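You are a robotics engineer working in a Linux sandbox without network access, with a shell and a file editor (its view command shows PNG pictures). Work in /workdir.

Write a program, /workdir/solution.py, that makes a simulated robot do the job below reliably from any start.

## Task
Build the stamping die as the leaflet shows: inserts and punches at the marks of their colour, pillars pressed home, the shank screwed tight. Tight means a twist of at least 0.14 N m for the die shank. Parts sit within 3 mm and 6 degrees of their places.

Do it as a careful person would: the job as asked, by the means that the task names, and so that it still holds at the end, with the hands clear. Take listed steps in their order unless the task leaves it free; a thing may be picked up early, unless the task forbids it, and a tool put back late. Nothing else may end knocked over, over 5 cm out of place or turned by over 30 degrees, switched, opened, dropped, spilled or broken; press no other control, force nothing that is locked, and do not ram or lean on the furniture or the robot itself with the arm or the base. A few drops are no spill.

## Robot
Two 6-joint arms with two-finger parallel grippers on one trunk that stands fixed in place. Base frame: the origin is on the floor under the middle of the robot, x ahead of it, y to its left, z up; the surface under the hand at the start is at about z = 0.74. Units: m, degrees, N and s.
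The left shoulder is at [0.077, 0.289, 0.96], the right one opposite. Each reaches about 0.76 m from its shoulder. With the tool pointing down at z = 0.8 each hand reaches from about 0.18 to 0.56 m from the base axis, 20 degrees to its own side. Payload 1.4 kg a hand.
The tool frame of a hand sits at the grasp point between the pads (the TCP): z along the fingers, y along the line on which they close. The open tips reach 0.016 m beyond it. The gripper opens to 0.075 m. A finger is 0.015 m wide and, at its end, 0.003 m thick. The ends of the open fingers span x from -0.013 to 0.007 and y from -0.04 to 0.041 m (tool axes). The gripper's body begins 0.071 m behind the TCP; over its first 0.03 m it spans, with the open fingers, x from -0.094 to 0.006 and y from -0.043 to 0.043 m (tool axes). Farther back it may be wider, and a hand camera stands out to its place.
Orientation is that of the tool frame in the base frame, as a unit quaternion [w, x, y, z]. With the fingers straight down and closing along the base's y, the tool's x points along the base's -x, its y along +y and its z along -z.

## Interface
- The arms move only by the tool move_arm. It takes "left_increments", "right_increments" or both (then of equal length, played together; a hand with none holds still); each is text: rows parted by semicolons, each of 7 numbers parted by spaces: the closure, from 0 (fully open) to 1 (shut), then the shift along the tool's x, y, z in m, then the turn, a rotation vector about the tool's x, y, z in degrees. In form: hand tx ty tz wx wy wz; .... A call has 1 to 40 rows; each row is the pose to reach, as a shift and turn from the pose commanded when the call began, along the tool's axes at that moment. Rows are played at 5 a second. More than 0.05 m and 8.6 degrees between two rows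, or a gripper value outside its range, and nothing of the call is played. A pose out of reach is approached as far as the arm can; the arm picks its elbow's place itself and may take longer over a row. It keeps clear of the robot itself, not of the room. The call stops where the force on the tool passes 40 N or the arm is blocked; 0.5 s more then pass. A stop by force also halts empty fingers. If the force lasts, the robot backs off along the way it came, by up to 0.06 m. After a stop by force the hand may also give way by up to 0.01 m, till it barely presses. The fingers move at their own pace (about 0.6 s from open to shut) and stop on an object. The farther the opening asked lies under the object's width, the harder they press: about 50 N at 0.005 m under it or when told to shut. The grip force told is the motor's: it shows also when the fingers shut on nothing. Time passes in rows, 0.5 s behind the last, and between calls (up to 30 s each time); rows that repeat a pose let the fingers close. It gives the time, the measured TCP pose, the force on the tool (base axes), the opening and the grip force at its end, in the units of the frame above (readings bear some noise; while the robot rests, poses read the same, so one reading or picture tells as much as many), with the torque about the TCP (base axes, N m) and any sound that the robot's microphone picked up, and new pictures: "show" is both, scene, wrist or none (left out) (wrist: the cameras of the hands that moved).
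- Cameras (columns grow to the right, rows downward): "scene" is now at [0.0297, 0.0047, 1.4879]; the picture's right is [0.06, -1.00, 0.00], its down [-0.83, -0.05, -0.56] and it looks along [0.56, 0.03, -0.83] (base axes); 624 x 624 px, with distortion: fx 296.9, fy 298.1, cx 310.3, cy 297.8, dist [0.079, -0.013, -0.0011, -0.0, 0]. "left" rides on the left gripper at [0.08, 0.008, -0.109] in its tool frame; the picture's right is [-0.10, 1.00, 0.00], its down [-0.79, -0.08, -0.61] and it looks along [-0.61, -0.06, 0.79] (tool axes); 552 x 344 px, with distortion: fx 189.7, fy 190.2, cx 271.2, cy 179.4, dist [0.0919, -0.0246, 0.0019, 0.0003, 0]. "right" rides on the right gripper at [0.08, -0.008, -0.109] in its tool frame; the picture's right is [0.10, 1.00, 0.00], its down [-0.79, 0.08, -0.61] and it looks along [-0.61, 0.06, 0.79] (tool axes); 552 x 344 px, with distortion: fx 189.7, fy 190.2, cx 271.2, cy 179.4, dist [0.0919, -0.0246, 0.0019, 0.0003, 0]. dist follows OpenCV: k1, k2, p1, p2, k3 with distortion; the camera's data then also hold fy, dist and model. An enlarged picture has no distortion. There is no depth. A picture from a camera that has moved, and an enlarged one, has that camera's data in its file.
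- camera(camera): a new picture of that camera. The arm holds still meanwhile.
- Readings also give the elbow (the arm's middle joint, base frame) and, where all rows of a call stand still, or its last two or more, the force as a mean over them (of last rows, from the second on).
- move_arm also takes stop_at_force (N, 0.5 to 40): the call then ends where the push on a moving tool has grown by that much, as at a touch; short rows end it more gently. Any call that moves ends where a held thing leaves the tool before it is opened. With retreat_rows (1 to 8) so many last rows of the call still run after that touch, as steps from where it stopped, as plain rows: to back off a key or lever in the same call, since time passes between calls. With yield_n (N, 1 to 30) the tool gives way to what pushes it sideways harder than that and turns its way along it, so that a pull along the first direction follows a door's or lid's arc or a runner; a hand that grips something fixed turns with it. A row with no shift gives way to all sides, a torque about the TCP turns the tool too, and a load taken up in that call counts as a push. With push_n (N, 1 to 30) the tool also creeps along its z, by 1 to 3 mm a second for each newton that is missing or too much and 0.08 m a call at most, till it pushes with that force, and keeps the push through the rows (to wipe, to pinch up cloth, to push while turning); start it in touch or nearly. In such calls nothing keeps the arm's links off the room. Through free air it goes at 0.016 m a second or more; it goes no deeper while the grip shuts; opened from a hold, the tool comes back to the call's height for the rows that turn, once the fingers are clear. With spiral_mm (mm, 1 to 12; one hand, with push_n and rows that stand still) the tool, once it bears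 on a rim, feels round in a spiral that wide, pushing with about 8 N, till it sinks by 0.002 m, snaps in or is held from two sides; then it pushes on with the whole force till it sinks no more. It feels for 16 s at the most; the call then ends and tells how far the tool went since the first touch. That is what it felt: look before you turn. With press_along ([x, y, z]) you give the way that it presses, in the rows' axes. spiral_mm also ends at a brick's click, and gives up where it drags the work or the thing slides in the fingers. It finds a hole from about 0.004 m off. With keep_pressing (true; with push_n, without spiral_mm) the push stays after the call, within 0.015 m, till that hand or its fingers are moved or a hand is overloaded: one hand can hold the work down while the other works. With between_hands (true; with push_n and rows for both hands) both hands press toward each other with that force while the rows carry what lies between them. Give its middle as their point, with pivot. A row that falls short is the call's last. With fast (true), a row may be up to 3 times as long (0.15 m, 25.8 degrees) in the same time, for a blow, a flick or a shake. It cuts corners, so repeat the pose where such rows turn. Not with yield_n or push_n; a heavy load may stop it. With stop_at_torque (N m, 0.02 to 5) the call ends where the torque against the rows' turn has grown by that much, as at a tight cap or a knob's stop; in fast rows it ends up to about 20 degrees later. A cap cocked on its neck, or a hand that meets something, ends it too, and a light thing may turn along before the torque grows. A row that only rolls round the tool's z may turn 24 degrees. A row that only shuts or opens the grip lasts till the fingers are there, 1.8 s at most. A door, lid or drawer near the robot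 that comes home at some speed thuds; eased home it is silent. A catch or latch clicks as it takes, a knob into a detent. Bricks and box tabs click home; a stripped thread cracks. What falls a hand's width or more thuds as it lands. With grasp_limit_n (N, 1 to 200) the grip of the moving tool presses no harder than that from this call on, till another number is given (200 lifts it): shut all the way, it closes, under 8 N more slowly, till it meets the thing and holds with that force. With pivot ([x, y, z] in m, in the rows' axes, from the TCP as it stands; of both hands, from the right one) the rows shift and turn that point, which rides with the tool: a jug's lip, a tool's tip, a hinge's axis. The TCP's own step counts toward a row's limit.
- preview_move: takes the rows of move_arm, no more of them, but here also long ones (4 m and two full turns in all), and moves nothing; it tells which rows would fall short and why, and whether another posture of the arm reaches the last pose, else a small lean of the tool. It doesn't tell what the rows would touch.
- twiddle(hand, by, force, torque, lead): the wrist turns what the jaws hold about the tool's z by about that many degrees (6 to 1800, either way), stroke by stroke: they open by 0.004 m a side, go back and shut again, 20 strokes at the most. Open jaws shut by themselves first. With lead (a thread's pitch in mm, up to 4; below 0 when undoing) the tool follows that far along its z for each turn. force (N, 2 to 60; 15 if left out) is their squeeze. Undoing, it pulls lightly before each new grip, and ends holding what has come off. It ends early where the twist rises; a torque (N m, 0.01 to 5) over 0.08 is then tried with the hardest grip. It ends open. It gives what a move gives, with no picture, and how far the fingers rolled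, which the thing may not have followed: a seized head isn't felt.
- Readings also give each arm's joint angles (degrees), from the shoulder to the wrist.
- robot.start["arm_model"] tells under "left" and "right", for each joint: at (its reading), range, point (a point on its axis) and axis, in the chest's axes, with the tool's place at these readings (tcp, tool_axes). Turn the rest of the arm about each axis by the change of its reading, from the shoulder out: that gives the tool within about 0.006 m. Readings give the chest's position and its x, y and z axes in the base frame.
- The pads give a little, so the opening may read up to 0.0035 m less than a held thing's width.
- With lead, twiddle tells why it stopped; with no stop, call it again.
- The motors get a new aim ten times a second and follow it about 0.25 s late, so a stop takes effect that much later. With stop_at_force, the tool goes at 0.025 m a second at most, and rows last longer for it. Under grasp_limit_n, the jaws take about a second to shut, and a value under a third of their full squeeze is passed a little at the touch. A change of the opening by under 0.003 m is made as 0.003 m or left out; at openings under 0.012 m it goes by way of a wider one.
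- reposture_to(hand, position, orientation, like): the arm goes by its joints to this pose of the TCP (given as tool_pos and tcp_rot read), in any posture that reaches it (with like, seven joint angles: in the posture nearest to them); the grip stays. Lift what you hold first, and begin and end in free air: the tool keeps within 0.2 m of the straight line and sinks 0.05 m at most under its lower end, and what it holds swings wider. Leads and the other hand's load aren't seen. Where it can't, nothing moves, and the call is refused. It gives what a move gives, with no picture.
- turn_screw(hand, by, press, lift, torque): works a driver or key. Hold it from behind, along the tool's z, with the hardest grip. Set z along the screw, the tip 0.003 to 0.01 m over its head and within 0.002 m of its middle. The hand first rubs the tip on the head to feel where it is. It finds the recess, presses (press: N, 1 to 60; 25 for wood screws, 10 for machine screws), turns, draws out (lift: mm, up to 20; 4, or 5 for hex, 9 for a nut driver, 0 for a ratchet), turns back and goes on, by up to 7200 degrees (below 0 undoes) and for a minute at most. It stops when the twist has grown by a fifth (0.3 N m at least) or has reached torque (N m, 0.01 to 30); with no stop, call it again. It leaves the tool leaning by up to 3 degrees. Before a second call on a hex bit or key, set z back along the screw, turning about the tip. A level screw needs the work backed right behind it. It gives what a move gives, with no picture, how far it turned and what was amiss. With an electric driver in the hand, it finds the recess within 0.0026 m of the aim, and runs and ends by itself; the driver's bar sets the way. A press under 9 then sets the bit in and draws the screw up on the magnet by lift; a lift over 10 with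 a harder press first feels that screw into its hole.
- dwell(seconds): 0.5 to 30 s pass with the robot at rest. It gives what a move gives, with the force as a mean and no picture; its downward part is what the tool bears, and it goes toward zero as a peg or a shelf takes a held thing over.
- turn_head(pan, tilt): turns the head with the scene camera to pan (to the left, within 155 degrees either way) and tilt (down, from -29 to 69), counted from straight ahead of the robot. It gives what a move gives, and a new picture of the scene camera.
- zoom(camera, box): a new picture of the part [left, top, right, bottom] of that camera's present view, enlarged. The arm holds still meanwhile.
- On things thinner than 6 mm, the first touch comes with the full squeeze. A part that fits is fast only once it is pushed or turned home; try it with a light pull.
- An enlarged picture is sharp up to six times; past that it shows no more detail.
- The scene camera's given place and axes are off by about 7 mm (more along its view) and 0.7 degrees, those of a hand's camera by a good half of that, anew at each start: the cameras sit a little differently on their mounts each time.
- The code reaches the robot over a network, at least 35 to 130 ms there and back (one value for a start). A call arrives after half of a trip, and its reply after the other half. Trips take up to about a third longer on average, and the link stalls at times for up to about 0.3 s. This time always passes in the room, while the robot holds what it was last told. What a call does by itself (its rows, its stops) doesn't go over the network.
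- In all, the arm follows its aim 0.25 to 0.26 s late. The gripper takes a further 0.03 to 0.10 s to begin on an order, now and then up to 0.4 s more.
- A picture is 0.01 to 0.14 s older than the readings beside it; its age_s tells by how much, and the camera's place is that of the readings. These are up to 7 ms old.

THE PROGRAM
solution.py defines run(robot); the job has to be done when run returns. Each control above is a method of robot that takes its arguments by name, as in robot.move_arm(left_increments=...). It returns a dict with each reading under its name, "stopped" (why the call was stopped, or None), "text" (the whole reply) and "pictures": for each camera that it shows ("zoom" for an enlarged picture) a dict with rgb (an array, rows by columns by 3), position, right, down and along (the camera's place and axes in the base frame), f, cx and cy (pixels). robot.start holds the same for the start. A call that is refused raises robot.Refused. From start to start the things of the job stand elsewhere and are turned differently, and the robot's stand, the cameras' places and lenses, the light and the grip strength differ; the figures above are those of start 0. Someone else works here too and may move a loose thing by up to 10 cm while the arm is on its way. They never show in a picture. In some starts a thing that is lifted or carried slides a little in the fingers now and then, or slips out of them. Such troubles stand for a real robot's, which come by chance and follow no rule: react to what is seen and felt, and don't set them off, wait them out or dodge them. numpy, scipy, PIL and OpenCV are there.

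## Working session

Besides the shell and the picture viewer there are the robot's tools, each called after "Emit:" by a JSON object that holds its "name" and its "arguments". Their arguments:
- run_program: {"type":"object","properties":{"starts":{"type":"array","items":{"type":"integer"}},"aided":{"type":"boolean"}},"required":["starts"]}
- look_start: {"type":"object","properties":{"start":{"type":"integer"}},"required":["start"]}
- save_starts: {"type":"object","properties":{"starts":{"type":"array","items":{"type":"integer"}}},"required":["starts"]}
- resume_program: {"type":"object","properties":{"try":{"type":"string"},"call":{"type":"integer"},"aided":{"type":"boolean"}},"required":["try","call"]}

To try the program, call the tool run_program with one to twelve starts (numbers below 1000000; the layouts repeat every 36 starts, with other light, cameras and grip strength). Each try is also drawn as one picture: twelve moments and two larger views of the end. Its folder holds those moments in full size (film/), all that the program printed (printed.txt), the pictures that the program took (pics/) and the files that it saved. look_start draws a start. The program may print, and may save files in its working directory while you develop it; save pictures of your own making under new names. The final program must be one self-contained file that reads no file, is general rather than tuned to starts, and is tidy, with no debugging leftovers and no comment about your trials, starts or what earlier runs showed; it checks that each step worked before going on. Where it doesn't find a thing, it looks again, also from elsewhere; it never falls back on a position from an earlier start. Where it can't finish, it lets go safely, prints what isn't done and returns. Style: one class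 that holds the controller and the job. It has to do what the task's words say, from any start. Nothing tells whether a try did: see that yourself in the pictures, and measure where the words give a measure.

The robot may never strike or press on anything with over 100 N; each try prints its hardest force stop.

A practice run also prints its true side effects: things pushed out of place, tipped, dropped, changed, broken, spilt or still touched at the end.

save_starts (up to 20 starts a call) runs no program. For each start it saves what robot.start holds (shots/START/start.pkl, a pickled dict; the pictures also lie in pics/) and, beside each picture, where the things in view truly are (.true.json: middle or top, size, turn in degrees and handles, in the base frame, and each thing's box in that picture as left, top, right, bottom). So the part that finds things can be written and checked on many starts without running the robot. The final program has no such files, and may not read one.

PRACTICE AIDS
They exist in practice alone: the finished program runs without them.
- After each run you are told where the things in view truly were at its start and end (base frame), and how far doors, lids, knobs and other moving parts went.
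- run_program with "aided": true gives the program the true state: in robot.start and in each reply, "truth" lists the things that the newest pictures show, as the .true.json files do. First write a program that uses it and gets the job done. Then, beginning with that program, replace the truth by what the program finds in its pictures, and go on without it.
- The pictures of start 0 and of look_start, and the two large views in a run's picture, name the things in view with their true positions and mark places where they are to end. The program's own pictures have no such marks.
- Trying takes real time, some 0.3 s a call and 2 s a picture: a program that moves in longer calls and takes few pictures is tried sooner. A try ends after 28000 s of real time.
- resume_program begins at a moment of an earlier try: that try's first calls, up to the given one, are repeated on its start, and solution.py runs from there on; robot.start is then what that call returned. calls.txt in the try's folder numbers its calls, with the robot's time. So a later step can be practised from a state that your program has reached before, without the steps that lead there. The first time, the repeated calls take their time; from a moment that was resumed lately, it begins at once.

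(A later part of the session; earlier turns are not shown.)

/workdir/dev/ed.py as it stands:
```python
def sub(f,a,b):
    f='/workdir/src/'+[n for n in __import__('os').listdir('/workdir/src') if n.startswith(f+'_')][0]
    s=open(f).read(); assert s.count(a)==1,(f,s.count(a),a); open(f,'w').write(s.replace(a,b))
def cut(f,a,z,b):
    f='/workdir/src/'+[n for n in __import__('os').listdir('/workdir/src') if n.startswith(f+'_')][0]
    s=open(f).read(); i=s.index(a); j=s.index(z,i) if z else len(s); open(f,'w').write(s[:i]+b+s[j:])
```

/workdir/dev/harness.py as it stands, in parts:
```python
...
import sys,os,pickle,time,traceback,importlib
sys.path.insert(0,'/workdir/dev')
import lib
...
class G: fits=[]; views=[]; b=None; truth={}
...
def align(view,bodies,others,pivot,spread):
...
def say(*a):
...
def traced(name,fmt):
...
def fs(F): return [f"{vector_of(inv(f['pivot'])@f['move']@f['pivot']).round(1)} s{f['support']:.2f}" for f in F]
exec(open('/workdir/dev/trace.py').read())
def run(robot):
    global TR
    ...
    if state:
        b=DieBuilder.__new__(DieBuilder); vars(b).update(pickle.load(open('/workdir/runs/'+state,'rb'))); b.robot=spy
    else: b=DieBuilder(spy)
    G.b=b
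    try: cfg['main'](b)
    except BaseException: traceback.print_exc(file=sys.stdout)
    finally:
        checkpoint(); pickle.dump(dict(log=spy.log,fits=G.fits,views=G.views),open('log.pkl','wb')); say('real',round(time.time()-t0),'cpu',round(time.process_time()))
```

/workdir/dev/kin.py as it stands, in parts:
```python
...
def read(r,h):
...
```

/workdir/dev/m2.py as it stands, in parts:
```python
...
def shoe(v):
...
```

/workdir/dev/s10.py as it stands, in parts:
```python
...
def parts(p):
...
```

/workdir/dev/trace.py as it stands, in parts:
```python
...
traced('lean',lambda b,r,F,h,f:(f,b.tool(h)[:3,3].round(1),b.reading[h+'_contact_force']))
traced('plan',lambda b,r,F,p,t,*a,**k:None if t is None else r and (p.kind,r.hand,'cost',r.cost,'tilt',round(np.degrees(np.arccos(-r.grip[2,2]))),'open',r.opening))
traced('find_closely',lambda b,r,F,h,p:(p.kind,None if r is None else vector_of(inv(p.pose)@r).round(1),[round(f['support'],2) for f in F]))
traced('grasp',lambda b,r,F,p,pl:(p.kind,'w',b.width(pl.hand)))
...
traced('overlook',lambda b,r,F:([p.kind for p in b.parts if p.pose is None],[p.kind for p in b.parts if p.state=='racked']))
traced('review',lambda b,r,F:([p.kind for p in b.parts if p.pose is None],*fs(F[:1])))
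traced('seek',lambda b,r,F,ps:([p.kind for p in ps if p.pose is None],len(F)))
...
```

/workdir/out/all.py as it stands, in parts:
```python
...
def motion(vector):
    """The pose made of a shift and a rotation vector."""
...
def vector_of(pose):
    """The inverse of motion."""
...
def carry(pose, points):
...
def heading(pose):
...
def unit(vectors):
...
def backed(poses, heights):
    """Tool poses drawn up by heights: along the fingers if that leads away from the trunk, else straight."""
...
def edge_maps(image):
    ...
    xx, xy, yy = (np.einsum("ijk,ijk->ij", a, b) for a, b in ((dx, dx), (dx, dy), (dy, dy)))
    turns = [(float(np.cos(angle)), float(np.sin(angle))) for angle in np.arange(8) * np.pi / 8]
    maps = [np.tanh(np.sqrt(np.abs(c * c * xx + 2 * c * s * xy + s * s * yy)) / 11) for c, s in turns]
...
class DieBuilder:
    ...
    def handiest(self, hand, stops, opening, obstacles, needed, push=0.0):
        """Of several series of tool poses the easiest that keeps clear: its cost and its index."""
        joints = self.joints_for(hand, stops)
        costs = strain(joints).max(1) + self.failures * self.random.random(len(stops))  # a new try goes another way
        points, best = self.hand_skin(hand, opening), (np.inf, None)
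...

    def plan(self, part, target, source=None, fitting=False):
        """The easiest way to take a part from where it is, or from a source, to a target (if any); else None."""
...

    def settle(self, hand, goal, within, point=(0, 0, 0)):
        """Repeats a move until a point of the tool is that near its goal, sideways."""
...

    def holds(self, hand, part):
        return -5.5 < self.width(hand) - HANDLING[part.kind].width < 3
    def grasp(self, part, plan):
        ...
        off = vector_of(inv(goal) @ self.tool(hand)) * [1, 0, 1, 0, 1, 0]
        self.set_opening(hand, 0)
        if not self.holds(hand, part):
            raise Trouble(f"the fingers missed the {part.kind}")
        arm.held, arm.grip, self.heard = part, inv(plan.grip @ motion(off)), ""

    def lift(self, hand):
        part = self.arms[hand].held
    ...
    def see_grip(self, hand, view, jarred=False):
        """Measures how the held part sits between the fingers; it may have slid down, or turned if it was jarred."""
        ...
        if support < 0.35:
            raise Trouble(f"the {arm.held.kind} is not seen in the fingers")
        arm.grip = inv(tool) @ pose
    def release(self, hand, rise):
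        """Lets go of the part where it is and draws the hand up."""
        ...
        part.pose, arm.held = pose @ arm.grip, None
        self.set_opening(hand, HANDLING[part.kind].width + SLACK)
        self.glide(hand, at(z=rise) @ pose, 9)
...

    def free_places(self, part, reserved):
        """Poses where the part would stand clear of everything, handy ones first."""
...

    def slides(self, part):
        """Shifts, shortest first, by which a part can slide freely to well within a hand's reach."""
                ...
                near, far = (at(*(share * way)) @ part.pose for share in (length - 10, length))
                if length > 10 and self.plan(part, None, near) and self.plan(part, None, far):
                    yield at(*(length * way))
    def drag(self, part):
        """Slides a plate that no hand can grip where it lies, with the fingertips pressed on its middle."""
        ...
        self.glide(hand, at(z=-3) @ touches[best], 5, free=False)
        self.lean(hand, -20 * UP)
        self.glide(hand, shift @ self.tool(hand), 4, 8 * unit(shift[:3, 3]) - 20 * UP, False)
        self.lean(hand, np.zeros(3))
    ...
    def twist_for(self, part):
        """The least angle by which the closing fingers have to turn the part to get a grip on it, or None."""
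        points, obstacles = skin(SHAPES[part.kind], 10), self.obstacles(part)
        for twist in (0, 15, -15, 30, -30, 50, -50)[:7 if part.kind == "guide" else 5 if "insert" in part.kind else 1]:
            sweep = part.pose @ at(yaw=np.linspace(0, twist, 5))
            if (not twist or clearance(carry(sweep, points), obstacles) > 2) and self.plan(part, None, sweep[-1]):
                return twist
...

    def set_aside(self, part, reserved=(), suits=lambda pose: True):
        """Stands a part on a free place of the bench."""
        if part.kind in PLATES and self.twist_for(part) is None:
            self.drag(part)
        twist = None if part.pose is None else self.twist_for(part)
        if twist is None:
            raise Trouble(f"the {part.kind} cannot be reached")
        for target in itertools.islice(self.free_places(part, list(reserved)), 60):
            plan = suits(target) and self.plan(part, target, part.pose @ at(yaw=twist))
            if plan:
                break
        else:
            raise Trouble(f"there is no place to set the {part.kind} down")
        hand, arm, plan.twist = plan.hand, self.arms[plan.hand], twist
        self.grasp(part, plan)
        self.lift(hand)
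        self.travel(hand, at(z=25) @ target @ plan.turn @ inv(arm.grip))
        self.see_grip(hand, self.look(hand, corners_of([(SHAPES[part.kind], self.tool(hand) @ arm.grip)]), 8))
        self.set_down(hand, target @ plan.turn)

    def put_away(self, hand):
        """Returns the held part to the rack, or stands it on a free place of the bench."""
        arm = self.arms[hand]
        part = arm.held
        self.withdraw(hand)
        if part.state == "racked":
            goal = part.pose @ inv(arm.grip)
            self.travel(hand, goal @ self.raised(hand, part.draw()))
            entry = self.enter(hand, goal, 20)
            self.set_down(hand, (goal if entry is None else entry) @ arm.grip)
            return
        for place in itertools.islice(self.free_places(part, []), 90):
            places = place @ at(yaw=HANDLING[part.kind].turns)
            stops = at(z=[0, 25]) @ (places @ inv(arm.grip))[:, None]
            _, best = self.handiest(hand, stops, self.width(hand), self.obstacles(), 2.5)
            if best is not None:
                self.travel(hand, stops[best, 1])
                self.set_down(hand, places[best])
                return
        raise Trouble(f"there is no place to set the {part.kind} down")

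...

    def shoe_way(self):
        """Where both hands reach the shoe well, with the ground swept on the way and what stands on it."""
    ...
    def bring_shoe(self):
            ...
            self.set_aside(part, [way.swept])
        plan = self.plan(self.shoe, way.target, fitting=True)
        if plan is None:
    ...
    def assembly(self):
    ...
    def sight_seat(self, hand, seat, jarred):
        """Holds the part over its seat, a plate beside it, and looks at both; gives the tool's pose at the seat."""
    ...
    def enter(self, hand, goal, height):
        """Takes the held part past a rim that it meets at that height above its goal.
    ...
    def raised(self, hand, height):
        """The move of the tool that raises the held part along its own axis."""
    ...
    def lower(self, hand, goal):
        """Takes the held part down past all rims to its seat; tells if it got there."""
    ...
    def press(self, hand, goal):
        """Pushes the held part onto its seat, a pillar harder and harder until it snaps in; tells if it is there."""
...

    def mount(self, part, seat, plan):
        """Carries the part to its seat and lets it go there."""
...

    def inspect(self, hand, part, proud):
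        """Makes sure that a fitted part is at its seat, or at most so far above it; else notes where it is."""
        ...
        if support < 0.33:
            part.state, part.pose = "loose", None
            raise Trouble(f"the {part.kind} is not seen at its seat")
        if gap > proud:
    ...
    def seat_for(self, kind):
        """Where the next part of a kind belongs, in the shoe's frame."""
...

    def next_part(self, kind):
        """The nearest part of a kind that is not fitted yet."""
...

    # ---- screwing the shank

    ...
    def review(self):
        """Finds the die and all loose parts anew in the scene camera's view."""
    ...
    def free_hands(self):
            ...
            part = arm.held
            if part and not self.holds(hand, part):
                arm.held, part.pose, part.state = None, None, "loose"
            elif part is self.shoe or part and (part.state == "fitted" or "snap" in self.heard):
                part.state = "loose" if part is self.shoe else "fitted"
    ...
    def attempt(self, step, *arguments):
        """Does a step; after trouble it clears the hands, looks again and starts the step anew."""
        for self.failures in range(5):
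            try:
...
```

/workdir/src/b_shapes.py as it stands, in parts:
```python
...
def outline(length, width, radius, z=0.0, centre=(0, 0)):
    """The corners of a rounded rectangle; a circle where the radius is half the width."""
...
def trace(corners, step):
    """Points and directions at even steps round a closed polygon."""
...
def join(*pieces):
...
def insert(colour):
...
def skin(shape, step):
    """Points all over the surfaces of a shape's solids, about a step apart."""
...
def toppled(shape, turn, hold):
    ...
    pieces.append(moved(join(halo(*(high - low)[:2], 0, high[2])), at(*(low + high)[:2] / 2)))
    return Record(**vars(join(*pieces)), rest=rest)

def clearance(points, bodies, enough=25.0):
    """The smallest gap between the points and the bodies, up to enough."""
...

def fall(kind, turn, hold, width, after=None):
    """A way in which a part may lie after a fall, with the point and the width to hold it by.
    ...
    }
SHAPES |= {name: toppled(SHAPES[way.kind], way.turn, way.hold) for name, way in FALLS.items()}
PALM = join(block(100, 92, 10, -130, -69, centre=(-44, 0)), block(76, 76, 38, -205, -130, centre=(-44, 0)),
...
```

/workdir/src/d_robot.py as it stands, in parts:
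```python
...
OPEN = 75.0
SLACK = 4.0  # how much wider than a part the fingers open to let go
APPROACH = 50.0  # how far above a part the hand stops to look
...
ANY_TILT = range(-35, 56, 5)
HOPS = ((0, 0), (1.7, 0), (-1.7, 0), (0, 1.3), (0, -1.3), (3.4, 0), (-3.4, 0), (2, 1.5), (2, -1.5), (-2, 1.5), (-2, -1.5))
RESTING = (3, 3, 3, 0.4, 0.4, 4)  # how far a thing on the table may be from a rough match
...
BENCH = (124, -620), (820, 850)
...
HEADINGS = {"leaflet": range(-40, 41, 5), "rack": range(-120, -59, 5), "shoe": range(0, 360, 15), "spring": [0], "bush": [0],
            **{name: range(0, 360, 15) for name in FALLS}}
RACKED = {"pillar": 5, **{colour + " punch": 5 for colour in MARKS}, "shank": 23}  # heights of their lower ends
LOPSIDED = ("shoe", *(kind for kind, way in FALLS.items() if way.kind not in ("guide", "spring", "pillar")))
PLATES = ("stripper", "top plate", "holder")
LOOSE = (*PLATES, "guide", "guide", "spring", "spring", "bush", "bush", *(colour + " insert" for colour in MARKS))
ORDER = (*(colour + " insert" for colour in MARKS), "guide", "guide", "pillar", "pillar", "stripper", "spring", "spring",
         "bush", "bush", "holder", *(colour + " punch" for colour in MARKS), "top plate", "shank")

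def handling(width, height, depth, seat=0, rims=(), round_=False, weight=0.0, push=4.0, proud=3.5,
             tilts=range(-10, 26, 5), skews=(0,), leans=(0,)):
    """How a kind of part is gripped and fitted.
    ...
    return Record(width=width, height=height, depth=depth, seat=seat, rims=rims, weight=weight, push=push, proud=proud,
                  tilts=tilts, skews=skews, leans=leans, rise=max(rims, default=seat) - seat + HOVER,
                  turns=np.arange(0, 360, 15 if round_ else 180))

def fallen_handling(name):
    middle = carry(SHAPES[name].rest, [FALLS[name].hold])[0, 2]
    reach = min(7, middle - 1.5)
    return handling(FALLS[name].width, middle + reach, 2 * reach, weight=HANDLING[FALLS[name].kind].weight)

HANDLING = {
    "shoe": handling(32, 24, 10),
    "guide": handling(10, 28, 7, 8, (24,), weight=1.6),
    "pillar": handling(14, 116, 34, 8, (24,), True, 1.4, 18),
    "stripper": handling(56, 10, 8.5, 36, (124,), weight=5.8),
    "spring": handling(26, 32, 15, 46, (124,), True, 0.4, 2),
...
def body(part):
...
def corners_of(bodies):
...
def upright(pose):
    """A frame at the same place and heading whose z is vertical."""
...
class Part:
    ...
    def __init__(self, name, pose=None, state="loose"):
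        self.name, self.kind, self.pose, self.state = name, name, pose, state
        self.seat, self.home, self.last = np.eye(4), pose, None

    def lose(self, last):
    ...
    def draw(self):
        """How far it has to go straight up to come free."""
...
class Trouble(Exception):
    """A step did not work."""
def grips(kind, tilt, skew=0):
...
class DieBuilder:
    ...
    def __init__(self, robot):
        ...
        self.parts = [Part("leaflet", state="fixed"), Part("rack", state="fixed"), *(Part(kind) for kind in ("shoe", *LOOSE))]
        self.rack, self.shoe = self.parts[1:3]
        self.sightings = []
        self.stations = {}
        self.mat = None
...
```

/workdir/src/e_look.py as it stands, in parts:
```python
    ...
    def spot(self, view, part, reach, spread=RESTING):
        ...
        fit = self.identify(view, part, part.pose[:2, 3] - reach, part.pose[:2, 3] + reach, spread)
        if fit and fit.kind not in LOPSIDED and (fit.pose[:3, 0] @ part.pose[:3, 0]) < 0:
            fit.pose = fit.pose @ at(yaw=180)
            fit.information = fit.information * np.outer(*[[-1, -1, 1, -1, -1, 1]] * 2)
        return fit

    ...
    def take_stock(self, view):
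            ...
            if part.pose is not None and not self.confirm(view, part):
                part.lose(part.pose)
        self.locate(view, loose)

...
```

```bash
cd /workdir; cat > /tmp/e.py <<'E'
import sys; sys.path.insert(0,'/workdir/dev')
from ed import *
sub('d','LOPSIDED = ("shoe", *(kind for kind, way in FALLS.items() if way.kind not in ("guide", "spring", "pillar")))\n','')
cut('b','def fall(kind','SHAPES |= {name','''def fall(kind, turn, hold, width, after=None, symmetry=360):
    """A way in which a part may lie after a fall, with the point and the width to hold it by.

    A quarter turn that takes its x axis down makes it the kind after; by default it then stands upright.
    """
    return Record(kind=kind, turn=turn, hold=hold, width=width, after=after or kind, symmetry=symmetry)


FALLS = {
    "guide on its side": fall("guide", at(roll=90), (0, 0, 14), 28, "guide on end", 180),
    "guide on end": fall("guide", at(yaw=180) @ at(pitch=90), (-36, 0, 14), 10, symmetry=180),
    "lying spring": fall("spring", at(pitch=-90), (0, 0, 16), 26, symmetry=180),
    "lying bush": fall("bush", at(pitch=-101), (0, 0, 16), 21),
    "upturned bush": fall("bush", at(pitch=180), (0, 0, 5), 28, "lying bush", 15),
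    "lying pillar": fall("pillar", at(pitch=-90), (0, 0, 96), 14),
    "lying shank": fall("shank", at(pitch=-99), (0, 0, 39), 20),
}
for mark in MARKS:
    FALLS |= {
        f"{mark} insert on its face": fall(f"{mark} insert", at(pitch=-90), (0, 0, 14), 25),
        f"{mark} insert on its side": fall(f"{mark} insert", at(pitch=-90) @ at(yaw=90), (0, 0, 14), 21),
        f"upturned {mark} insert": fall(f"{mark} insert", at(pitch=180), (0, 0, 10), 25, f"{mark} insert on its face", 180),
        f"{mark} punch on its face": fall(f"{mark} punch", at(pitch=-86.5), (0, 0, 63), 19),
        f"{mark} punch on its side": fall(f"{mark} punch", at(pitch=-86.5) @ at(yaw=90), (0, 0, 63), 15),
    }
''')
sub('b','''    return Record(**vars(join(*pieces)), rest=rest)''','''    return Record(**vars(join(*pieces)), rest=rest)''')
sub('d','''            **{name: range(0, 360, 15) for name in FALLS}}''','''            **{name: range(0, way.symmetry, 15) for name, way in FALLS.items()}}''')
sub('d','seat=0, rims=(), round_=False,','seat=0, rims=(), symmetry=180,')
sub('d','turns=np.arange(0, 360, 15 if round_ else 180))','turns=np.arange(0, 360, symmetry))')
sub('d','tilts=tilts, skews=skews, leans','tilts=tilts, skews=(0, 180) if symmetry == 360 else skews, leans')
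sub('d','''    return handling(FALLS[name].width, middle + reach, 2 * reach, weight=HANDLING[FALLS[name].kind].weight)''',
'''    return handling(way.width, middle + reach, 2 * reach, symmetry=way.symmetry, weight=HANDLING[way.kind].weight)''')
sub('d','''    middle = carry(SHAPES[name].rest, [FALLS[name].hold])[0, 2]''','''    way = FALLS[name]
    middle = carry(SHAPES[name].rest, [way.hold])[0, 2]''')
sub('d','handling(32, 24, 10),','handling(32, 24, 10, symmetry=360),')
s=open('/workdir/src/d_robot.py').read().replace('), True, ','), 15, '); open('/workdir/src/d_robot.py','w').write(s)
sub('d','HOPS = (','RIGHTING = ((50, 0), (-40, 180))  # tilts and skews of grips that leave room for a quarter turn\nHOPS = (')
sub('e','''        if fit and fit.kind not in LOPSIDED and (fit.pose[:3, 0] @ part.pose[:3, 0]) < 0:
            fit.pose = fit.pose @ at(yaw=180)
            fit.information = fit.information * np.outer(*[[-1, -1, 1, -1, -1, 1]] * 2)
''','''        if fit:
            turn = max(at(yaw=HANDLING[fit.kind].turns), key=lambda turn: (fit.pose @ turn)[:3, 0] @ part.pose[:3, 0])
            axes = np.kron(np.eye(2), turn[:3, :3])
            fit.pose, fit.information = fit.pose @ turn, axes.T @ fit.information @ axes
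''')
cut('f','    def plan(','    def settle(','''    def plan(self, part, source=None, target=None, stances=None):
        """The easiest way to take a part from where it is, or from a source, and to fit it at a target; else None."""
        how, obstacles, plans = HANDLING[part.kind], self.obstacles(part), []
        source = part.pose if source is None else source
        if target is not None:
            stances = [(tilt, skew) for tilt in how.tilts for skew in how.skews if skew != 90]
        for hand, (tilt, skew) in itertools.product(self.arms, stances or itertools.product(ANY_TILT, how.skews)):
            poses = grips(part.kind, tilt, skew)
            takes = (source @ poses)[:, None]
            takes = np.concatenate([at(z=part.draw()) @ takes, backed(takes, np.linspace(0, APPROACH, 3))], 1)
            leaves = takes if target is None else at(z=np.linspace(0, how.rise, 3)) @ (target @ poses)[:, None]
            bound = sum(strain(self.joints_for(hand, stops)).max(1).min() for stops in (takes, leaves)) / (1 + (target is None))
            plans.append(Record(hand=hand, takes=takes, leaves=leaves, poses=poses, cost=(tilt / 35) ** 2, bound=bound, twist=0))
        best = None
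        for plan in sorted(plans, key=lambda plan: plan.cost + plan.bound):
            if plan.cost + plan.bound >= (best.cost if best else np.inf):
                break
            cost, leave = 0, 0
            if target is not None:
                cost, leave = self.handiest(plan.hand, plan.leaves, how.width, obstacles, 0.5, 1.5 * how.push)
            for margin in (9, 5):
                plan.opening = min(how.width + 2 * margin, OPEN)
                more, take = self.handiest(plan.hand, plan.takes, plan.opening, obstacles, 2.5)
                if take is not None:
                    break
            plan.cost += cost + more + (9 - margin) / 4
            if plan.cost < (best.cost if best else np.inf):
                best, plan.grip = plan, plan.poses[take]
                plan.turn = at(yaw=how.turns[leave] - how.turns[take])
        return best

    # ---- taking hold

    def find_closely(self, hand, part):
        """Corrects the part's pose with the hand's camera, and makes sure that it is about where it was."""
        view = self.look(hand, corners_of([body(part)]), 18)
        kind, pose = part.kind, part.pose
        if part.state == "loose":
            fit = self.spot(view, part, 22)
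        else:
            fit = align(view, [body(part)], self.obstacles(part) + view.own, pose @ at(z=HANDLING[kind].height),
                        (3.5, 3.5, 1.5, 0.5, 0.5, 1))
            fit = Record(kind=kind, pose=fit.move @ pose) if fit.support > 0.35 else None
        if fit:
            part.kind, part.pose = fit.kind, fit.pose
        elif part is not self.shoe and (part.state == "loose" or self.failures > 1):
            part.lose(pose)
        if not fit or fit.kind != kind or np.abs(vector_of(inv(pose) @ fit.pose)).max() > 10:
            raise Trouble(f"the {part.name} is not where it was")

''')
cut('f','    def holds(','    def lift(','''    def holds(self, hand):
        return -5.5 < self.width(hand) - self.arms[hand].span < 3

    def clasp(self, hand, part):
        self.arms[hand].span = HANDLING[part.kind].width
        self.set_opening(hand, 0)
        if not self.holds(hand):
            raise Trouble(f"the fingers missed the {part.name}")

    def grasp(self, part, plan):
        """Closes the fingers on the part."""
        hand, arm, how = plan.hand, self.arms[plan.hand], HANDLING[part.kind]
        self.use(hand)
        arm.opening = OPEN
        self.travel(hand, backed(part.pose @ at(yaw=plan.twist) @ plan.grip, APPROACH))
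        self.find_closely(hand, part)
        if part.state == "loose" and not self.failures:
            self.check_ground(hand, part.pose[:3, 3])
        part.pose = part.pose @ at(yaw=plan.twist)
        goal = part.pose @ plan.grip
        arm.opening = plan.opening + abs(plan.twist) * 0.7
        self.glide(hand, backed(goal, how.depth + 6), 10)
        self.glide(hand, goal, 6)
        self.settle(hand, goal, 1.3)
        off = vector_of(inv(goal) @ self.tool(hand)) * [1, 0, 1, 0, 1, 0]
        self.clasp(hand, part)
        arm.held, arm.grip, self.heard = part, inv(plan.grip @ motion(off)), ""

''')
sub('f','self.set_opening(hand, HANDLING[part.kind].width + SLACK)','self.set_opening(hand, arm.span + SLACK)')
cut('f','    def free_places(','    def slides(','''    def free_places(self, hand, part, reserved):
        """For one spot after another, those handy for the hand first, the poses where the part stands clear of all."""
        spots = np.stack(np.meshgrid(*[np.arange(low, high, 20) for low, high in zip(*BENCH)]), -1).reshape(-1, 2)
        costs = np.abs(norm(spots - SHOULDERS[hand][:2], axis=1) - 400) + 0.25 * norm(spots - part.pose[:2, 3], axis=1)
        points, obstacles = skin(SHAPES[part.kind], 10), self.obstacles(part) + list(reserved)
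        for spot in spots[np.argsort(costs)[:1200]]:
            poses = at(*spot, TABLE, yaw=np.arange(0, 360, 30))
            poses = poses[self.inland(carry(poses, points)) > 20]
            poses = [pose for pose in poses if clearance(carry(pose, points), obstacles, 35) >= 28]
            if poses:
                yield np.array(poses)

    def landing(self, hand, reserved=(), suits=lambda pose: True):
        """A free place that suits, at which the hand can stand the part that it holds."""
        arm = self.arms[hand]
        for places in itertools.islice(self.free_places(hand, arm.held, reserved), 150):
            for lean in HANDLING[arm.held.kind].leans:
                poses = places @ inv(arm.grip @ at(pitch=lean) if lean else arm.grip)
                stops = at(z=[0, 25]) @ poses[:, None]
                options = [k for k in np.flatnonzero(strain(self.joints_for(hand, stops)).max(1) < 2.5) if suits(places[k])]
                if options:
                    _, best = self.handiest(hand, stops[options], arm.span, self.obstacles(), 2.5)
                    if best is not None:
                        return poses[options[best]]
        raise Trouble(f"there is no place to set the {arm.held.name} down")

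''')
sub('f','self.plan(part, None, near) and self.plan(part, None, far)','self.plan(part, near) and self.plan(part, far)')
sub('f','self.plan(part, None, sweep[-1])','self.plan(part, sweep[-1])')
sub('f','''self.lean(hand, -20 * UP)
        self.glide(hand, shift @ self.tool(hand), 4, 8 * unit(shift[:3, 3]) - 20 * UP, False)''','''self.lean(hand, -12 * UP)
        self.glide(hand, shift @ self.tool(hand), 4, 7 * unit(shift[:3, 3]) - 12 * UP, False)''')
sub('f','''[:7 if part.kind == "guide" else 5 if "insert" in part.kind else 1]''','''[:7 if part.name == "guide" else 5 if "insert" in part.name else 1]''')
cut('f','    def set_aside(','    def shoe_way(','''    def set_aside(self, part, reserved=(), suits=lambda pose: True):
        """Moves a part to a free place of the bench that suits."""
        if part.kind in PLATES and self.twist_for(part) is None:
            self.drag(part)
        twist = None if part.pose is None else self.twist_for(part)
        if twist is None:
            raise Trouble(f"the {part.name} cannot be reached")
        plan = self.plan(part, part.pose @ at(yaw=twist))
        plan.twist = twist
        self.grasp(part, plan)
        self.lift(plan.hand)
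        self.set_down(plan.hand, self.landing(plan.hand, reserved, suits))

    def take(self, part, **purpose):
        """Lifts a part with a grip that serves the purpose, after moving it to where there is one; gives the plan."""
        plan = self.plan(part, **purpose)
        if plan is None and part.state != "racked":
            self.set_aside(part, suits=lambda pose: self.plan(part, pose, **purpose))
            plan = self.plan(part, **purpose)
        if plan is None:
            raise Trouble(f"there is no way to take the {part.name}")
        self.grasp(part, plan)
        self.lift(plan.hand)
        return plan

    def put_away(self, hand):
        """Returns the held part to the rack, or stands it on a free place of the bench."""
        arm = self.arms[hand]
        part = arm.held
        self.withdraw(hand)
        if part.state != "racked":
            self.set_down(hand, self.landing(hand))
            return
        goal = part.pose @ inv(arm.grip)
        self.travel(hand, goal @ self.raised(hand, part.draw()))
        entry = self.enter(hand, goal, 32 - RACKED[part.kind])
        self.glide(hand, goal if entry is None else entry, 5, free=False)
        self.release(hand, 45)
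        part.pose = part.home

    def touch_down(self, hand, goal, push):
        """Takes the hand to the goal from above, until what it holds bears on the bench."""
        self.travel(hand, at(z=25) @ goal)
        self.glide(hand, at(z=-3) @ goal, 5, -push * UP, False)

    def set_down(self, hand, goal):
        """Stands the held part on the bench with the hand at the goal, and lets go."""
        part = self.arms[hand].held
        self.touch_down(hand, goal, 1.0)
        self.release(hand, max(HANDLING[part.kind].depth + 10, 25))
        part.pose, part.state = at(*part.pose[:2, 3], TABLE, yaw=heading(part.pose)), "loose"

    # ---- righting fallen parts

    def turn_over(self, part):
        """Gives a fallen part a quarter turn and stands it on the bench; one from the rack stays in the hand."""
        way, rest = FALLS[part.kind], SHAPES[part.kind].rest
        plan = self.take(part, stances=RIGHTING)
        hand, arm = plan.hand, self.arms[plan.hand]
        arm.grip = arm.grip @ inv(plan.turn) @ rest @ inv(SHAPES[way.after].rest if way.after in FALLS else np.eye(4))
        part.kind = way.after
        if part.name in RACKED:
            self.straighten(hand, at(*way.hold))
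        else:
            self.set_down(hand, self.landing(hand))
        return hand

    def straighten(self, hand, hold):
        """Stands the held part on its end and, with a light grip, swings the hand upright round the point held."""
        arm = self.arms[hand]
        pivot = arm.grip @ hold
        fingers_way = pivot[2, :3] @ np.eye(3)
        angle = np.degrees(np.arctan2(*(pivot[:3, 2] * [1, 0, -1])[::2]))
        swings = pivot @ at(pitch=-angle * eased(14)) @ inv(pivot) if False else at(*pivot[:3, 3]) @ at(pitch=-angle * eased(14)) @ at(*-pivot[:3, 3])

        def roomy(place):
            stops = place @ inv(arm.grip) @ swings[None, ::-4]
            return self.handiest(hand, stops, arm.span, self.obstacles(), 2.5)[1] is not None

        self.touch_down(hand, self.landing(hand, suits=roomy), 2.0)
        self.play(hand, [arm.aim] * 3, grasp_limit_n=6)
        try:
            self.follow(hand, self.joints_for(hand, self.tool(hand) @ swings), -4 * UP, False)
        finally:
            self.play(hand, [arm.aim] * 3, grasp_limit_n=200)
        arm.grip = inv(swings[-1]) @ arm.grip
        self.lift(hand)
        self.see_grip(hand, self.look(hand, corners_of([(SHAPES[arm.held.kind], self.tool(hand) @ arm.grip)]), 15), True)

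''')
sub('f','''        fingers_way = pivot[2, :3] @ np.eye(3)
''','')
sub('f','pivot @ at(pitch=-angle * eased(14)) @ inv(pivot) if False else ','')
sub('f','self.plan(self.shoe, way.target, fitting=True)','self.plan(self.shoe, target=way.target)')
sub('f','''the {arm.held.kind} is not seen in''','''the {arm.held.name} is not seen in''')
# ---- job
cut('g','    def mount(','    def inspect(','''    def mount(self, hand, seat):
        """Carries the held part to its seat and lets it go there."""
        part = self.arms[hand].held
        how, part.seat = HANDLING[part.kind], seat
        for tries in range(4 if part.name in RACKED else 2):
            goal = self.sight_seat(hand, seat, tries > 0)
            if self.lower(hand, goal) and self.press(hand, goal):
                break
            self.glide(hand, goal @ self.raised(hand, how.rise), force=how.weight * UP, free=False)
        else:
            raise Trouble(f"the {part.kind} does not go in")
        part.state = "fitted"
        self.release(hand, min(how.rise, 45))
        part.pose = self.shoe.pose @ seat

''')
sub('g','''            part.state, part.pose = "loose", None
''','''            part.lose(part.pose)
''')
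cut('g','    def next_part(','    # ---- screwing','''    def next_part(self, name):
        """The nearest part of that name that is not fitted yet."""
        spares = [part for part in self.parts if part.name == name and part.state != "fitted"]
        if all(part.pose is None for part in spares):
            self.seek(spares)
        spares = [part for part in spares if part.pose is not None]
        if not spares:
            raise Trouble(f"no {name} is to be found")
        return min(spares, key=lambda part: norm(part.pose[:3, 3] - self.shoe.pose[:3, 3]))

    def best_turn(self, hand, seat):
        """The seat, turned so that the hand can take the part there as it holds it."""
        arm = self.arms[hand]
        how = HANDLING[arm.held.kind]
        seats = seat @ at(yaw=how.turns)
        stops = at(z=np.linspace(0, how.rise, 3)) @ (self.shoe.pose @ seats @ inv(arm.grip))[:, None]
        _, best = self.handiest(hand, stops, arm.span, self.obstacles(), 0.1, 1.5 * how.push)
        if best is None:
            raise Trouble(f"there is no way to take the {arm.held.name} to its seat")
        return seats[best]

    def fit_part(self, count):
        """Fits the part that has this many before it in the leaflet's order."""
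        for part in self.parts:
            if part.pose is None and part.last is not None:
                self.hunt(part)
        if len(self.assembly()) > count + 1:
            return
        part, seat = self.next_part(ORDER[count]), self.seat_for(ORDER[count])
        while part.kind in FALLS:
            hand = self.turn_over(part)
        if any(arm.held for arm in self.arms.values()):
            self.mount(hand, self.best_turn(hand, seat))
        else:
            plan = self.take(part, target=self.shoe.pose @ seat)
            hand = plan.hand
            self.mount(hand, seat @ plan.turn)
        self.inspect(hand, part, HANDLING[part.kind].proud)

    def hunt(self, part):
        """Looks for a lost part round the place where it was last; it may have dropped into the rack or its seat."""
        last, part.last = part.last, None
        hand, place = self.nearest_hand(last), last[:2, 3]
        self.use(hand)
        for bearing in (-60, 60):
            if part.pose is None and self.visit(hand, np.r_[place, TABLE + 20], (bearing, 0, 280)):
                self.locate(self.look(hand, outline(260, 260, 0, TABLE, place)), [part], place - 130, place + 130)
        if part.pose is not None:
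            return
        if part.home is not None and norm(place - part.home[:2, 3]) < 40:
            part.kind, part.pose, part.state = part.name, part.home, "racked"
        elif part.seat is not None and norm(place - (self.shoe.pose @ part.seat)[:2, 3]) < 20:
            part.kind, part.pose, part.state = part.name, self.shoe.pose @ part.seat, "fitted"
            self.inspect(hand, part, HANDLING[part.kind].proud)

''')
sub('g','''        self.set_opening(hand, 0)
        if not self.holds(hand, shank):
            raise Trouble("the fingers missed the shank")
''','''        self.clasp(hand, shank)
''')
sub('d','self.seat, self.home, self.last = np.eye(4), pose, None','self.seat, self.home, self.last = None, pose, None')
sub('d','''        self.rack, self.shoe = self.parts[1:3]
''','''        self.rack, self.shoe = self.parts[1:3]
        self.shoe.seat = np.eye(4)
''')
sub('h','''            if part and not self.holds(hand, part):
                arm.held, part.pose, part.state = None, None, "loose"
''','''            if part and part is not self.shoe and not self.holds(hand):
                part.lose(self.tool(hand) @ arm.grip)
                arm.held = None
''')
sub('h','range(5)','range(8)')
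sub('f','self.failures * self.random.random(len(stops))','min(self.failures, 2) * self.random.random(len(stops))')
E
python3 /tmp/e.py; python3 - <<'E'
import re
s=open('/workdir/dev/trace.py').read()
s=s.replace("""traced('plan',lambda b,r,F,p,t,*a,**k:None if t is None else r and""","""traced('take',lambda b,r,F,p,**k:r and""")
s=s.replace("""traced('find_closely',lambda b,r,F,h,p:(p.kind,None if r is None else vector_of(inv(p.pose)@r).round(1),[round(f['support'],2) for f in F]))""","""traced('find_closely',lambda b,r,F,h,p:(p.kind,p.pose[:3,3].round(1),[round(f['support'],2) for f in F]))
traced('landing',lambda b,r,F,h,*a,**k:(b.arms[h].held.kind,(r@b.arms[h].grip)[:3,3].round(),b.joints_for(h,r).round()))
traced('hunt',lambda b,r,F,p:(p.kind,p.state,None if p.pose is None else p.pose[:3,3].round()))
traced('turn_over',lambda b,r,F,p:(p.kind,r))
traced('check_ground',lambda *a:None)""")
s=s.replace("""traced('review',lambda b,r,F:([p.kind for p in b.parts if p.pose is None],*fs(F[:1])))""","""traced('review',lambda b,r,F:([p.kind for p in b.parts if p.pose is None],[(p.kind,p.pose[:2,3].round()) for p in b.parts if p.pose is not None and p.kind in FALLS],*fs(F[:1]),len(F)))""")
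open('/workdir/dev/trace.py','w').write(s)
s=open('/workdir/dev/harness.py').read()
s=s.replace("b.robot=spy\n","""b.robot=spy
    if state:
        for p in b.parts:
            if not hasattr(p,'name'): p.name=p.kind; p.last=None; p.home=p.pose if p.state=='racked' else None
        for a in b.arms.values():
            if not hasattr(a,'span'): a.span=a.held and HANDLING[a.held.kind].width
""").replace("    else: b=DieBuilder(spy)","    else: b=DieBuilder(spy)")
open('/workdir/dev/harness.py','w').write(s)
E
cat > dev/cfg.py <<'E'
STATE='035_start6/state_207.pkl'
def main(b):
    G.diag=False
    for p in b.parts:
        if hasattr(p,'dropped'): p.lose(p.pose)
    b.failures=1; b.review()
    say([(p.kind,None if p.pose is None else p.pose[:2,3].round()) for p in b.parts if hasattr(p,'dropped')])
    for count in range(20):
        if not b.attempt(b.fit_part,count): return
    b.attempt(b.tighten); b.attempt(b.free_hands)
E
python3 -c "
import sys; sys.path.insert(0,'dev'); from lib import *
for t in (50,-40):
  for sk in (0,180):
    g=inv(grips('lying pillar',t,sk)[0])@SHAPES['lying pillar'].rest; pv=g@at(0,0,96)
    angle = np.degrees(np.arctan2(*(pv[:3, 2] * [1, 0, -1])[::2]))
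    sw=at(*pv[:3, 3]) @ at(pitch=-angle) @ at(*-pv[:3, 3])
    print(t,sk,angle,(inv(sw)@g)[:3,2],(inv(sw)@g)[:3,3])
"
```

```text
50 0 39.999999999999986 [-0.  0. -1.] [  2.25   0.   107.39]
50 180 -140.0 [ 0.  0. -1.] [  2.25  -0.   107.39]
-40 0 129.99999999999997 [-0.  0. -1.] [ -1.82   0.   107.67]
-40 180 -49.99999999999999 [ 0.  0. -1.] [ -1.82  -0.   107.67]
```

Emit:
{"name": "resume_program", "arguments": {"try": "035_start6", "call": 207}}

```text
start 6: the program ran to its end; ended at 951 s after 222 calls; force stops 0; side effects: none; picture: runs/039_start6/film.png
truly, at the start (base frame, m): die shoe middle [0.323, 0.212, 0.752], turned 124.0 degrees; strip guide middle [0.663, 0.499, 0.754], turned -124.0 degrees; die spring middle [0.225, 0.073, 0.756], turned 98.0 degrees; bronze bush middle [0.344, -0.06, 0.751], turned 9.0 degrees; strip guide middle [0.525, 0.143, 0.754], turned -78.0 degrees; die spring middle [0.3, -0.275, 0.756], turned -36.0 degrees; bronze bush middle [0.453, -0.352, 0.751], turned 92.0 degrees; pilot insert middle [0.304, -0.172, 0.752], turned 87.0 degrees; pilot punch middle [0.49, -0.182, 0.778], turned -90.0 degrees; slot insert middle [0.469, 0.117, 0.752], turned 146.0 degrees; slot punch middle [0.49, -0.099, 0.779], turned -90.0 degrees; form insert middle [0.366, -0.11, 0.752], turned -13.0 degrees; form punch middle [0.49, -0.224, 0.778], turned -90.0 degrees; parting insert middle [0.399, -0.013, 0.752], turned -139.0 degrees; parting punch middle [0.49, -0.14, 0.778], turned -90.0 degrees; stripper plate middle [0.249, 0.487, 0.745], turned -86.0 degrees
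truly, at the end (base frame, m): die shoe middle [0.3, 0.042, 0.752], turned 124.0 degrees; strip guide middle [0.663, 0.499, 0.754], turned -124.0 degrees; die spring middle [0.215, -0.016, 0.753], turned 134.0 degrees; bronze bush middle [0.46, -0.309, 0.751], turned -104.0 degrees; strip guide middle [0.442, 0.171, 0.79], turned 36.0 degrees; die spring middle [0.3, -0.275, 0.756], turned -36.0 degrees; bronze bush middle [0.372, -0.427, 0.751], turned -11.0 degrees; pilot insert middle [0.321, 0.01, 0.76], turned 124.0 degrees; pilot punch middle [0.429, -0.29, 0.746], turned -168.0 degrees; slot insert middle [0.307, 0.031, 0.76], turned -56.0 degrees; slot punch middle [0.49, -0.099, 0.779], turned -90.0 degrees; form insert middle [0.292, 0.053, 0.76], turned 124.0 degrees; form punch middle [0.491, -0.223, 0.779], turned -90.0 degrees; parting insert middle [0.279, 0.075, 0.76], turned -56.0 degrees; parting punch middle [0.49, -0.14, 0.778], turned -90.0 degrees; stripper plate middle [0.249, 0.487, 0.745], turned -86.0 degrees
[210 t495 f115] [('guide on its side', array([523., 201.])), ('lying spring', array([216., -12.])), ('bush', array([ 465., -305.])), ('bush', array([ 377., -424.])), ('red insert', array([ 451., -193.])), ('yellow insert on its face', array([457., 125.])), ('blue insert on its face', array([516., 100.])), ('lying pillar', array([ 356., -377.])), ('red punch on its face', array([ 404., -292.])), ('lying shank', array([ 243., -151.]))]
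Trouble: there is no free way to a pose.
Trouble: the guide is not where it was.
Trouble: the guide is not where it was.
Trouble: the guide is not where it was.
Trouble: the guide is not where it was.
Trouble: the guide is not where it was.
Trouble: the guide is not where it was.
Trouble: the guide is not where it was.
[429 t950 f430] real 204 cpu 49
```

```bash
cd /workdir; grep -v -E "glide|travel|lean|TEXT" runs/039_start6/trace.txt | cut -c1-220 | head -90
```

```text
[210 t495 f115] review [] [('guide on its side', array([523., 201.])), ('lying spring', array([216., -12.])), ('yellow insert on its face', array([457., 125.])), ('blue insert on its face', array([516., 100.])), ('lying 
[213 t517 f119] find_closely red insert [ 451.8 -191.8  741.1] [np.float64(0.81), np.float64(0.82), np.float64(0.81), np.float64(0.81)]
[218 t523 f119] grasp red insert w 23.9
[219 t524 f119] take red insert right cost 1.03 tilt 25 open 43
[222 t532 f122] see_grip [-0.3 -1.2  0.5  0.  -0.4 -0.1] s0.78 [-3.7 -0.9 -3.3  0.1 -0.9 -0.1] s0.72 [ 2.7 -1.3  1.1  0.1 -0.2 -0.1] s0.39
[222 t532 f123] see_die [ 1.5  1.1 -0.7 -0.1 -0.   0. ] s0.78
[228 t539 f123] enter red insert right [0. 0. 0.]
[230 t541 f123] press red insert True '' 4.0 [2.5 0.1 0.5]
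[235 t546 f124] see_die [-0.2 -0.4 -0.6  0.3  0.1 -0.2] s0.75
[235 t546 f125] inspect red insert [ 0.3 -0.5  0.5  0.1  0.2  0. ] s0.72
[235 t546 f125] == STEP fit_part 0 True fail 0
[240 t566 f141] find_closely yellow insert on its face [456.2 123.2 741.2] [np.float64(0.51), np.float64(0.52), np.float64(0.52), np.float64(0.36), np.float64(0.72), np.float64(0.72), np.float64(0.73), np.float64(0.73), 
[244 t572 f141] grasp yellow insert on its face w 24.6
[245 t573 f141] landing yellow insert on its face [424. 140. 740.] [-28.  46.  92.  42.   5.  59.]
[256 t605 f156] find_closely yellow insert on its face [419.9 141.5 742.3] [np.float64(0.48), np.float64(0.44), np.float64(0.42), np.float64(0.35), np.float64(0.6), np.float64(0.68), np.float64(0.69), np.float64(0.46), n
[260 t611 f156] grasp yellow insert on its face w 24.4
[261 t612 f156] take yellow insert on its face right cost 2.27 tilt 50 open 43
[261 t612 f156] landing yellow insert [ 424. -120.  740.] [  5.  47. 111.  18. -38.  96.]
[268 t631 f156] turn_over yellow insert right
[272 t643 f159] find_closely yellow insert [ 423.6 -119.7  740.8] [np.float64(0.82), np.float64(0.82), np.float64(0.82)]
[276 t648 f159] grasp yellow insert w 24.4
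[277 t649 f159] take yellow insert right cost 0.62 tilt 0 open 43
[279 t653 f162] see_grip [-1.1 -1.1 -0.3 -0.1  0.2  0.1] s0.83 [-2.1 -1.  -4.6  0.  -0.  -0. ] s0.80 [-5.5 -0.7 -4.1  0.  -0.6  0.1] s0.48
[279 t653 f163] see_die [-0.5  0.5 -1.1 -0.1  0.2  0.2] s0.70
[282 t657 f163] enter yellow insert right [0. 0. 0.]
[284 t659 f163] press yellow insert True '' 4.0 [-0.   1.5  0.2]
[289 t664 f164] see_die [-0.3 -0.1 -0.8 -0.1  0.2 -0. ] s0.65
[289 t664 f165] inspect yellow insert [ 0.  -0.1 -0.2  0.  -0.  -0.1] s0.65
[289 t664 f165] == STEP fit_part 1 True fail 0
[296 t689 f180] find_closely blue insert on its face [516.3 100.  739.7] [np.float64(0.57), np.float64(0.55), np.float64(0.35), np.float64(0.8), np.float64(0.81), np.float64(0.81), np.float64(0.64), np.float64(0.73), np.
[303 t697 f180] grasp blue insert on its face w 24.6
[304 t699 f180] take blue insert on its face left cost 3.28 tilt 40 open 35
[304 t699 f180] landing blue insert [424. 140. 740.] [-10.  32. 136. -25.  39.  34.]
[310 t712 f180] turn_over blue insert left
[312 t717 f184] find_closely blue insert [423.4 141.5 740.9] [np.float64(0.84), np.float64(0.84), np.float64(0.84), np.float64(0.84)]
[316 t722 f184] grasp blue insert w 24.4
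[317 t723 f184] take blue insert left cost 0.52 tilt 0 open 43
[319 t726 f187] see_grip [0.4 0.1 0.2 0.  0.2 0. ] s0.81 [-0.5  0.  -4.2  0.  -0.6 -0.1] s0.76 [-4.2 -0.4 -3.5  0.  -0.4  0. ] s0.50
[319 t726 f188] see_die [ 0.7 -0.2  0.1 -0.2  0.1 -0.2] s0.79
[325 t732 f188] enter blue insert left [0. 0. 0.]
[327 t734 f188] press blue insert True '' 4.0 [ 0.2 -0.3 -0.5]
[332 t739 f189] see_die [-0.2  0.2  0.8 -0.4  0.1  0.1] s0.73
[332 t739 f190] inspect blue insert [ 0.   0.3  0.4 -0.1  0.   0. ] s0.80
[332 t739 f190] == STEP fit_part 2 True fail 0
[334 t745 f194] find_closely grey insert [403.  -57.2 742.4] [np.float64(0.86), np.float64(0.86), np.float64(0.86), np.float64(0.86)]
[338 t750 f194] grasp grey insert w 24.4
[339 t751 f194] take grey insert left cost 0.64 tilt 0 open 43
[342 t758 f197] see_grip [ 0.1  0.2 -0.3 -0.1 -0.1  0.1] s0.82 [-0.4  0.1 -5.4 -0.1 -0.5  0.1] s0.82 [-0.8  0.1 -0.6 -0.   0.3  0.1] s0.41
[342 t758 f198] see_die [ 0.4 -1.3  0.3 -0.2  0.1  0.2] s0.78
[345 t762 f198] enter grey insert left [-0.  0.  0.]
[347 t764 f198] press grey insert True '' 4.0 [ 0.5 -0.1  0.3]
[352 t769 f199] see_die [-0.1  0.7  0.7 -0.4  0.  -0. ] s0.74
[352 t769 f200] inspect grey insert [-0.2 -0.5  0.8  0.2 -0.   0. ] s0.72
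[352 t769 f200] == STEP fit_part 3 True fail 0
[355 t776 f208] find_closely guide on its side [525.2 202.7 740. ] [np.float64(0.37), np.float64(0.37), np.float64(0.37), np.float64(0.4), np.float64(0.85), np.float64(0.85), np.float64(0.85), np.float64(0.85)]
[359 t780 f208] grasp guide on its side w 27.1
[360 t782 f208] take guide on its side left cost 2.08 tilt 50 open 46
[360 t782 f208] landing guide on end [444. 180. 740.] [-38.  49.  96.  43. -35.  76.]
[366 t797 f208] turn_over guide on end left
[369 t809 f208] free_hands
[372 t809 f221] review [] [('guide on end', array([442., 178.])), ('lying spring', array([216., -12.])), ('lying pillar', array([ 356., -377.])), ('red punch on its face', array([ 404., -292.])), ('lying shank', array([ 
[375 t819 f233] !! find_closely the guide is not where it was
[378 t830 f233] free_hands
[381 t830 f258] review [] [('guide on end', array([441., 178.])), ('lying spring', array([216., -12.])), ('lying pillar', array([ 356., -377.])), ('red punch on its face', array([ 404., -292.])), ('lying shank', array([ 
[384 t842 f270] !! find_closely the guide is not where it was
[387 t853 f270] free_hands
[390 t853 f295] review [] [('guide on end', array([442., 177.])), ('lying spring', array([216., -12.])), ('lying pillar', array([ 356., -377.])), ('red punch on its face', array([ 404., -292.])), ('lying shank', array([ 
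[393 t865 f306] !! find_closely the guide is not where it was
[396 t876 f306] free_hands
[399 t876 f331] review [] [('guide on end', array([441., 177.])), ('lying spring', array([216., -12.])), ('lying pillar', array([ 356., -377.])), ('red punch on its face', array([ 404., -292.])), ('lying shank', array([ 
[402 t888 f343] !! find_closely the guide is not where it was
[405 t898 f343] free_hands
[408 t898 f368] review [] [('guide on end', array([441., 178.])), ('lying spring', array([216., -12.])), ('lying pillar', array([ 356., -377.])), ('red punch on its face', array([ 404., -292.])), ('lying shank', array([ 
[411 t911 f380] !! find_closely the guide is not where it was
[414 t921 f380] free_hands
[417 t921 f393] review [] [('guide on end', array([438., 178.])), ('lying spring', array([216., -12.])), ('lying pillar', array([ 356., -377.])), ('red punch on its face', array([ 404., -292.])), ('lying shank', array([ 
[420 t931 f405] !! find_closely the guide is not where it was
[423 t941 f405] free_hands
[426 t941 f418] review [] [('guide on end', array([441., 179.])), ('lying spring', array([216., -12.])), ('lying pillar', array([ 356., -377.])), ('red punch on its face', array([ 404., -292.])), ('lying shank', array([ 
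[429 t950 f430] !! find_closely the guide is not where it was
[429 t950 f430] == STEP fit_part 4 False fail 7
```

```bash
cd /workdir; cat dev/vf.py; python3 dev/vf.py 039_start6 l 221 233;  python3 dev/vf.py 039_start6 221 229 232
```

```text
"""vf.py RUN [fit numbers]: list or draw logged fits"""
from harness import *
def load(run): return pickle.load(open(glob.glob(f'/workdir/runs/{run}*')[0]+'/log.pkl','rb'))
def getview(L,f):
    d=L['views'][f['view']]; return make_view(cv2.imdecode(d['jpg'],1)[:,:,::-1].copy(),f['pose'],d['focal'],d['centre'],camera=d['camera'],own=[],no=0)
def name(sh):
    for k,s in SHAPES.items():
        if len(s.solids)==len(sh.solids) and len(s.edges)==len(sh.edges) and all(a.corners.shape==b.corners.shape and np.allclose(a.corners,b.corners) for a,b in zip(s.solids,sh.solids)) and len(s.spots)==len(sh.spots) and all(np.array_equal(a,b) for a,b in zip(s.spots,sh.spots)): return k
    return '?'
if __name__=='__main__':
    L=load(sys.argv[1]); a=sys.argv[2:]
    if a and a[0]=='l':
        for i,f in list(enumerate(L['fits']))[int(a[1]):int(a[2])]:
            v=L['views'][f['view']]; print(i,'call',v['call'],v['camera'],f['by'],name(f['bodies'][0][0]),len(f['bodies']),round(f['support'],2),vector_of(inv(f['pivot'])@f['move']@f['pivot']))
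    else:
        ims=[]; k=2 if len(a)<=4 else 1
        for t in a:
            f=L['fits'][int(t.rstrip('r'))]; v=getview(L,f); B=[(s,f['move']@p) for s,p in f['bodies']]
            im=cv2.resize(v.rgb,None,fx=k,fy=k,interpolation=cv2.INTER_CUBIC) if t.endswith('r') else draw(v,B,f['others'],k=k)
            if v.camera=='scene': im=crop(im,v,B,k,60)
            ims.append(label(im,f"{t} {f['support']:.2f}"))
        sheet(ims,2 if k==2 else 3,scale=.75 if k==2 else 1)
221 call 375 left detect guide 1 0.49 [-0.38  2.14  0.99 -0.02  0.   -1.79]
222 call 375 left detect guide 1 0.49 [ 0.27  1.89 -0.7  -0.02 -0.   -1.76]
223 call 375 left detect guide 1 0.49 [-0.46 -1.26  1.23  0.26 -0.    2.54]
224 call 375 left detect guide 1 0.49 [-0.52  1.57  0.78 -0.01  0.01 -2.21]
225 call 375 left detect guide on its side 1 0.58 [0.1  3.83 0.04 0.02 0.02 3.13]
226 call 375 left detect guide on its side 1 0.58 [-1.04  5.76  1.69  0.02 -0.01  0.98]
227 call 375 left detect guide on its side 1 0.58 [-1.01  4.76  1.24  0.02 -0.03  3.67]
228 call 375 left detect guide on its side 1 0.59 [ 1.3   6.06  1.42 -0.02  0.02 -0.75]
229 call 375 left detect guide on end 1 0.62 [-0.    0.54 -0.25  0.02  0.01 -0.47]
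230 call 375 left detect guide on end 1 0.62 [-0.21  1.05  0.55  0.05  0.01 -3.26]
231 call 375 left detect guide on end 1 0.61 [ 0.54  3.   -1.85  0.22  0.01  0.13]
232 call 375 left detect guide on end 1 0.56 [-0.27 -0.04 -1.   -0.24 -0.01  0.02]
```

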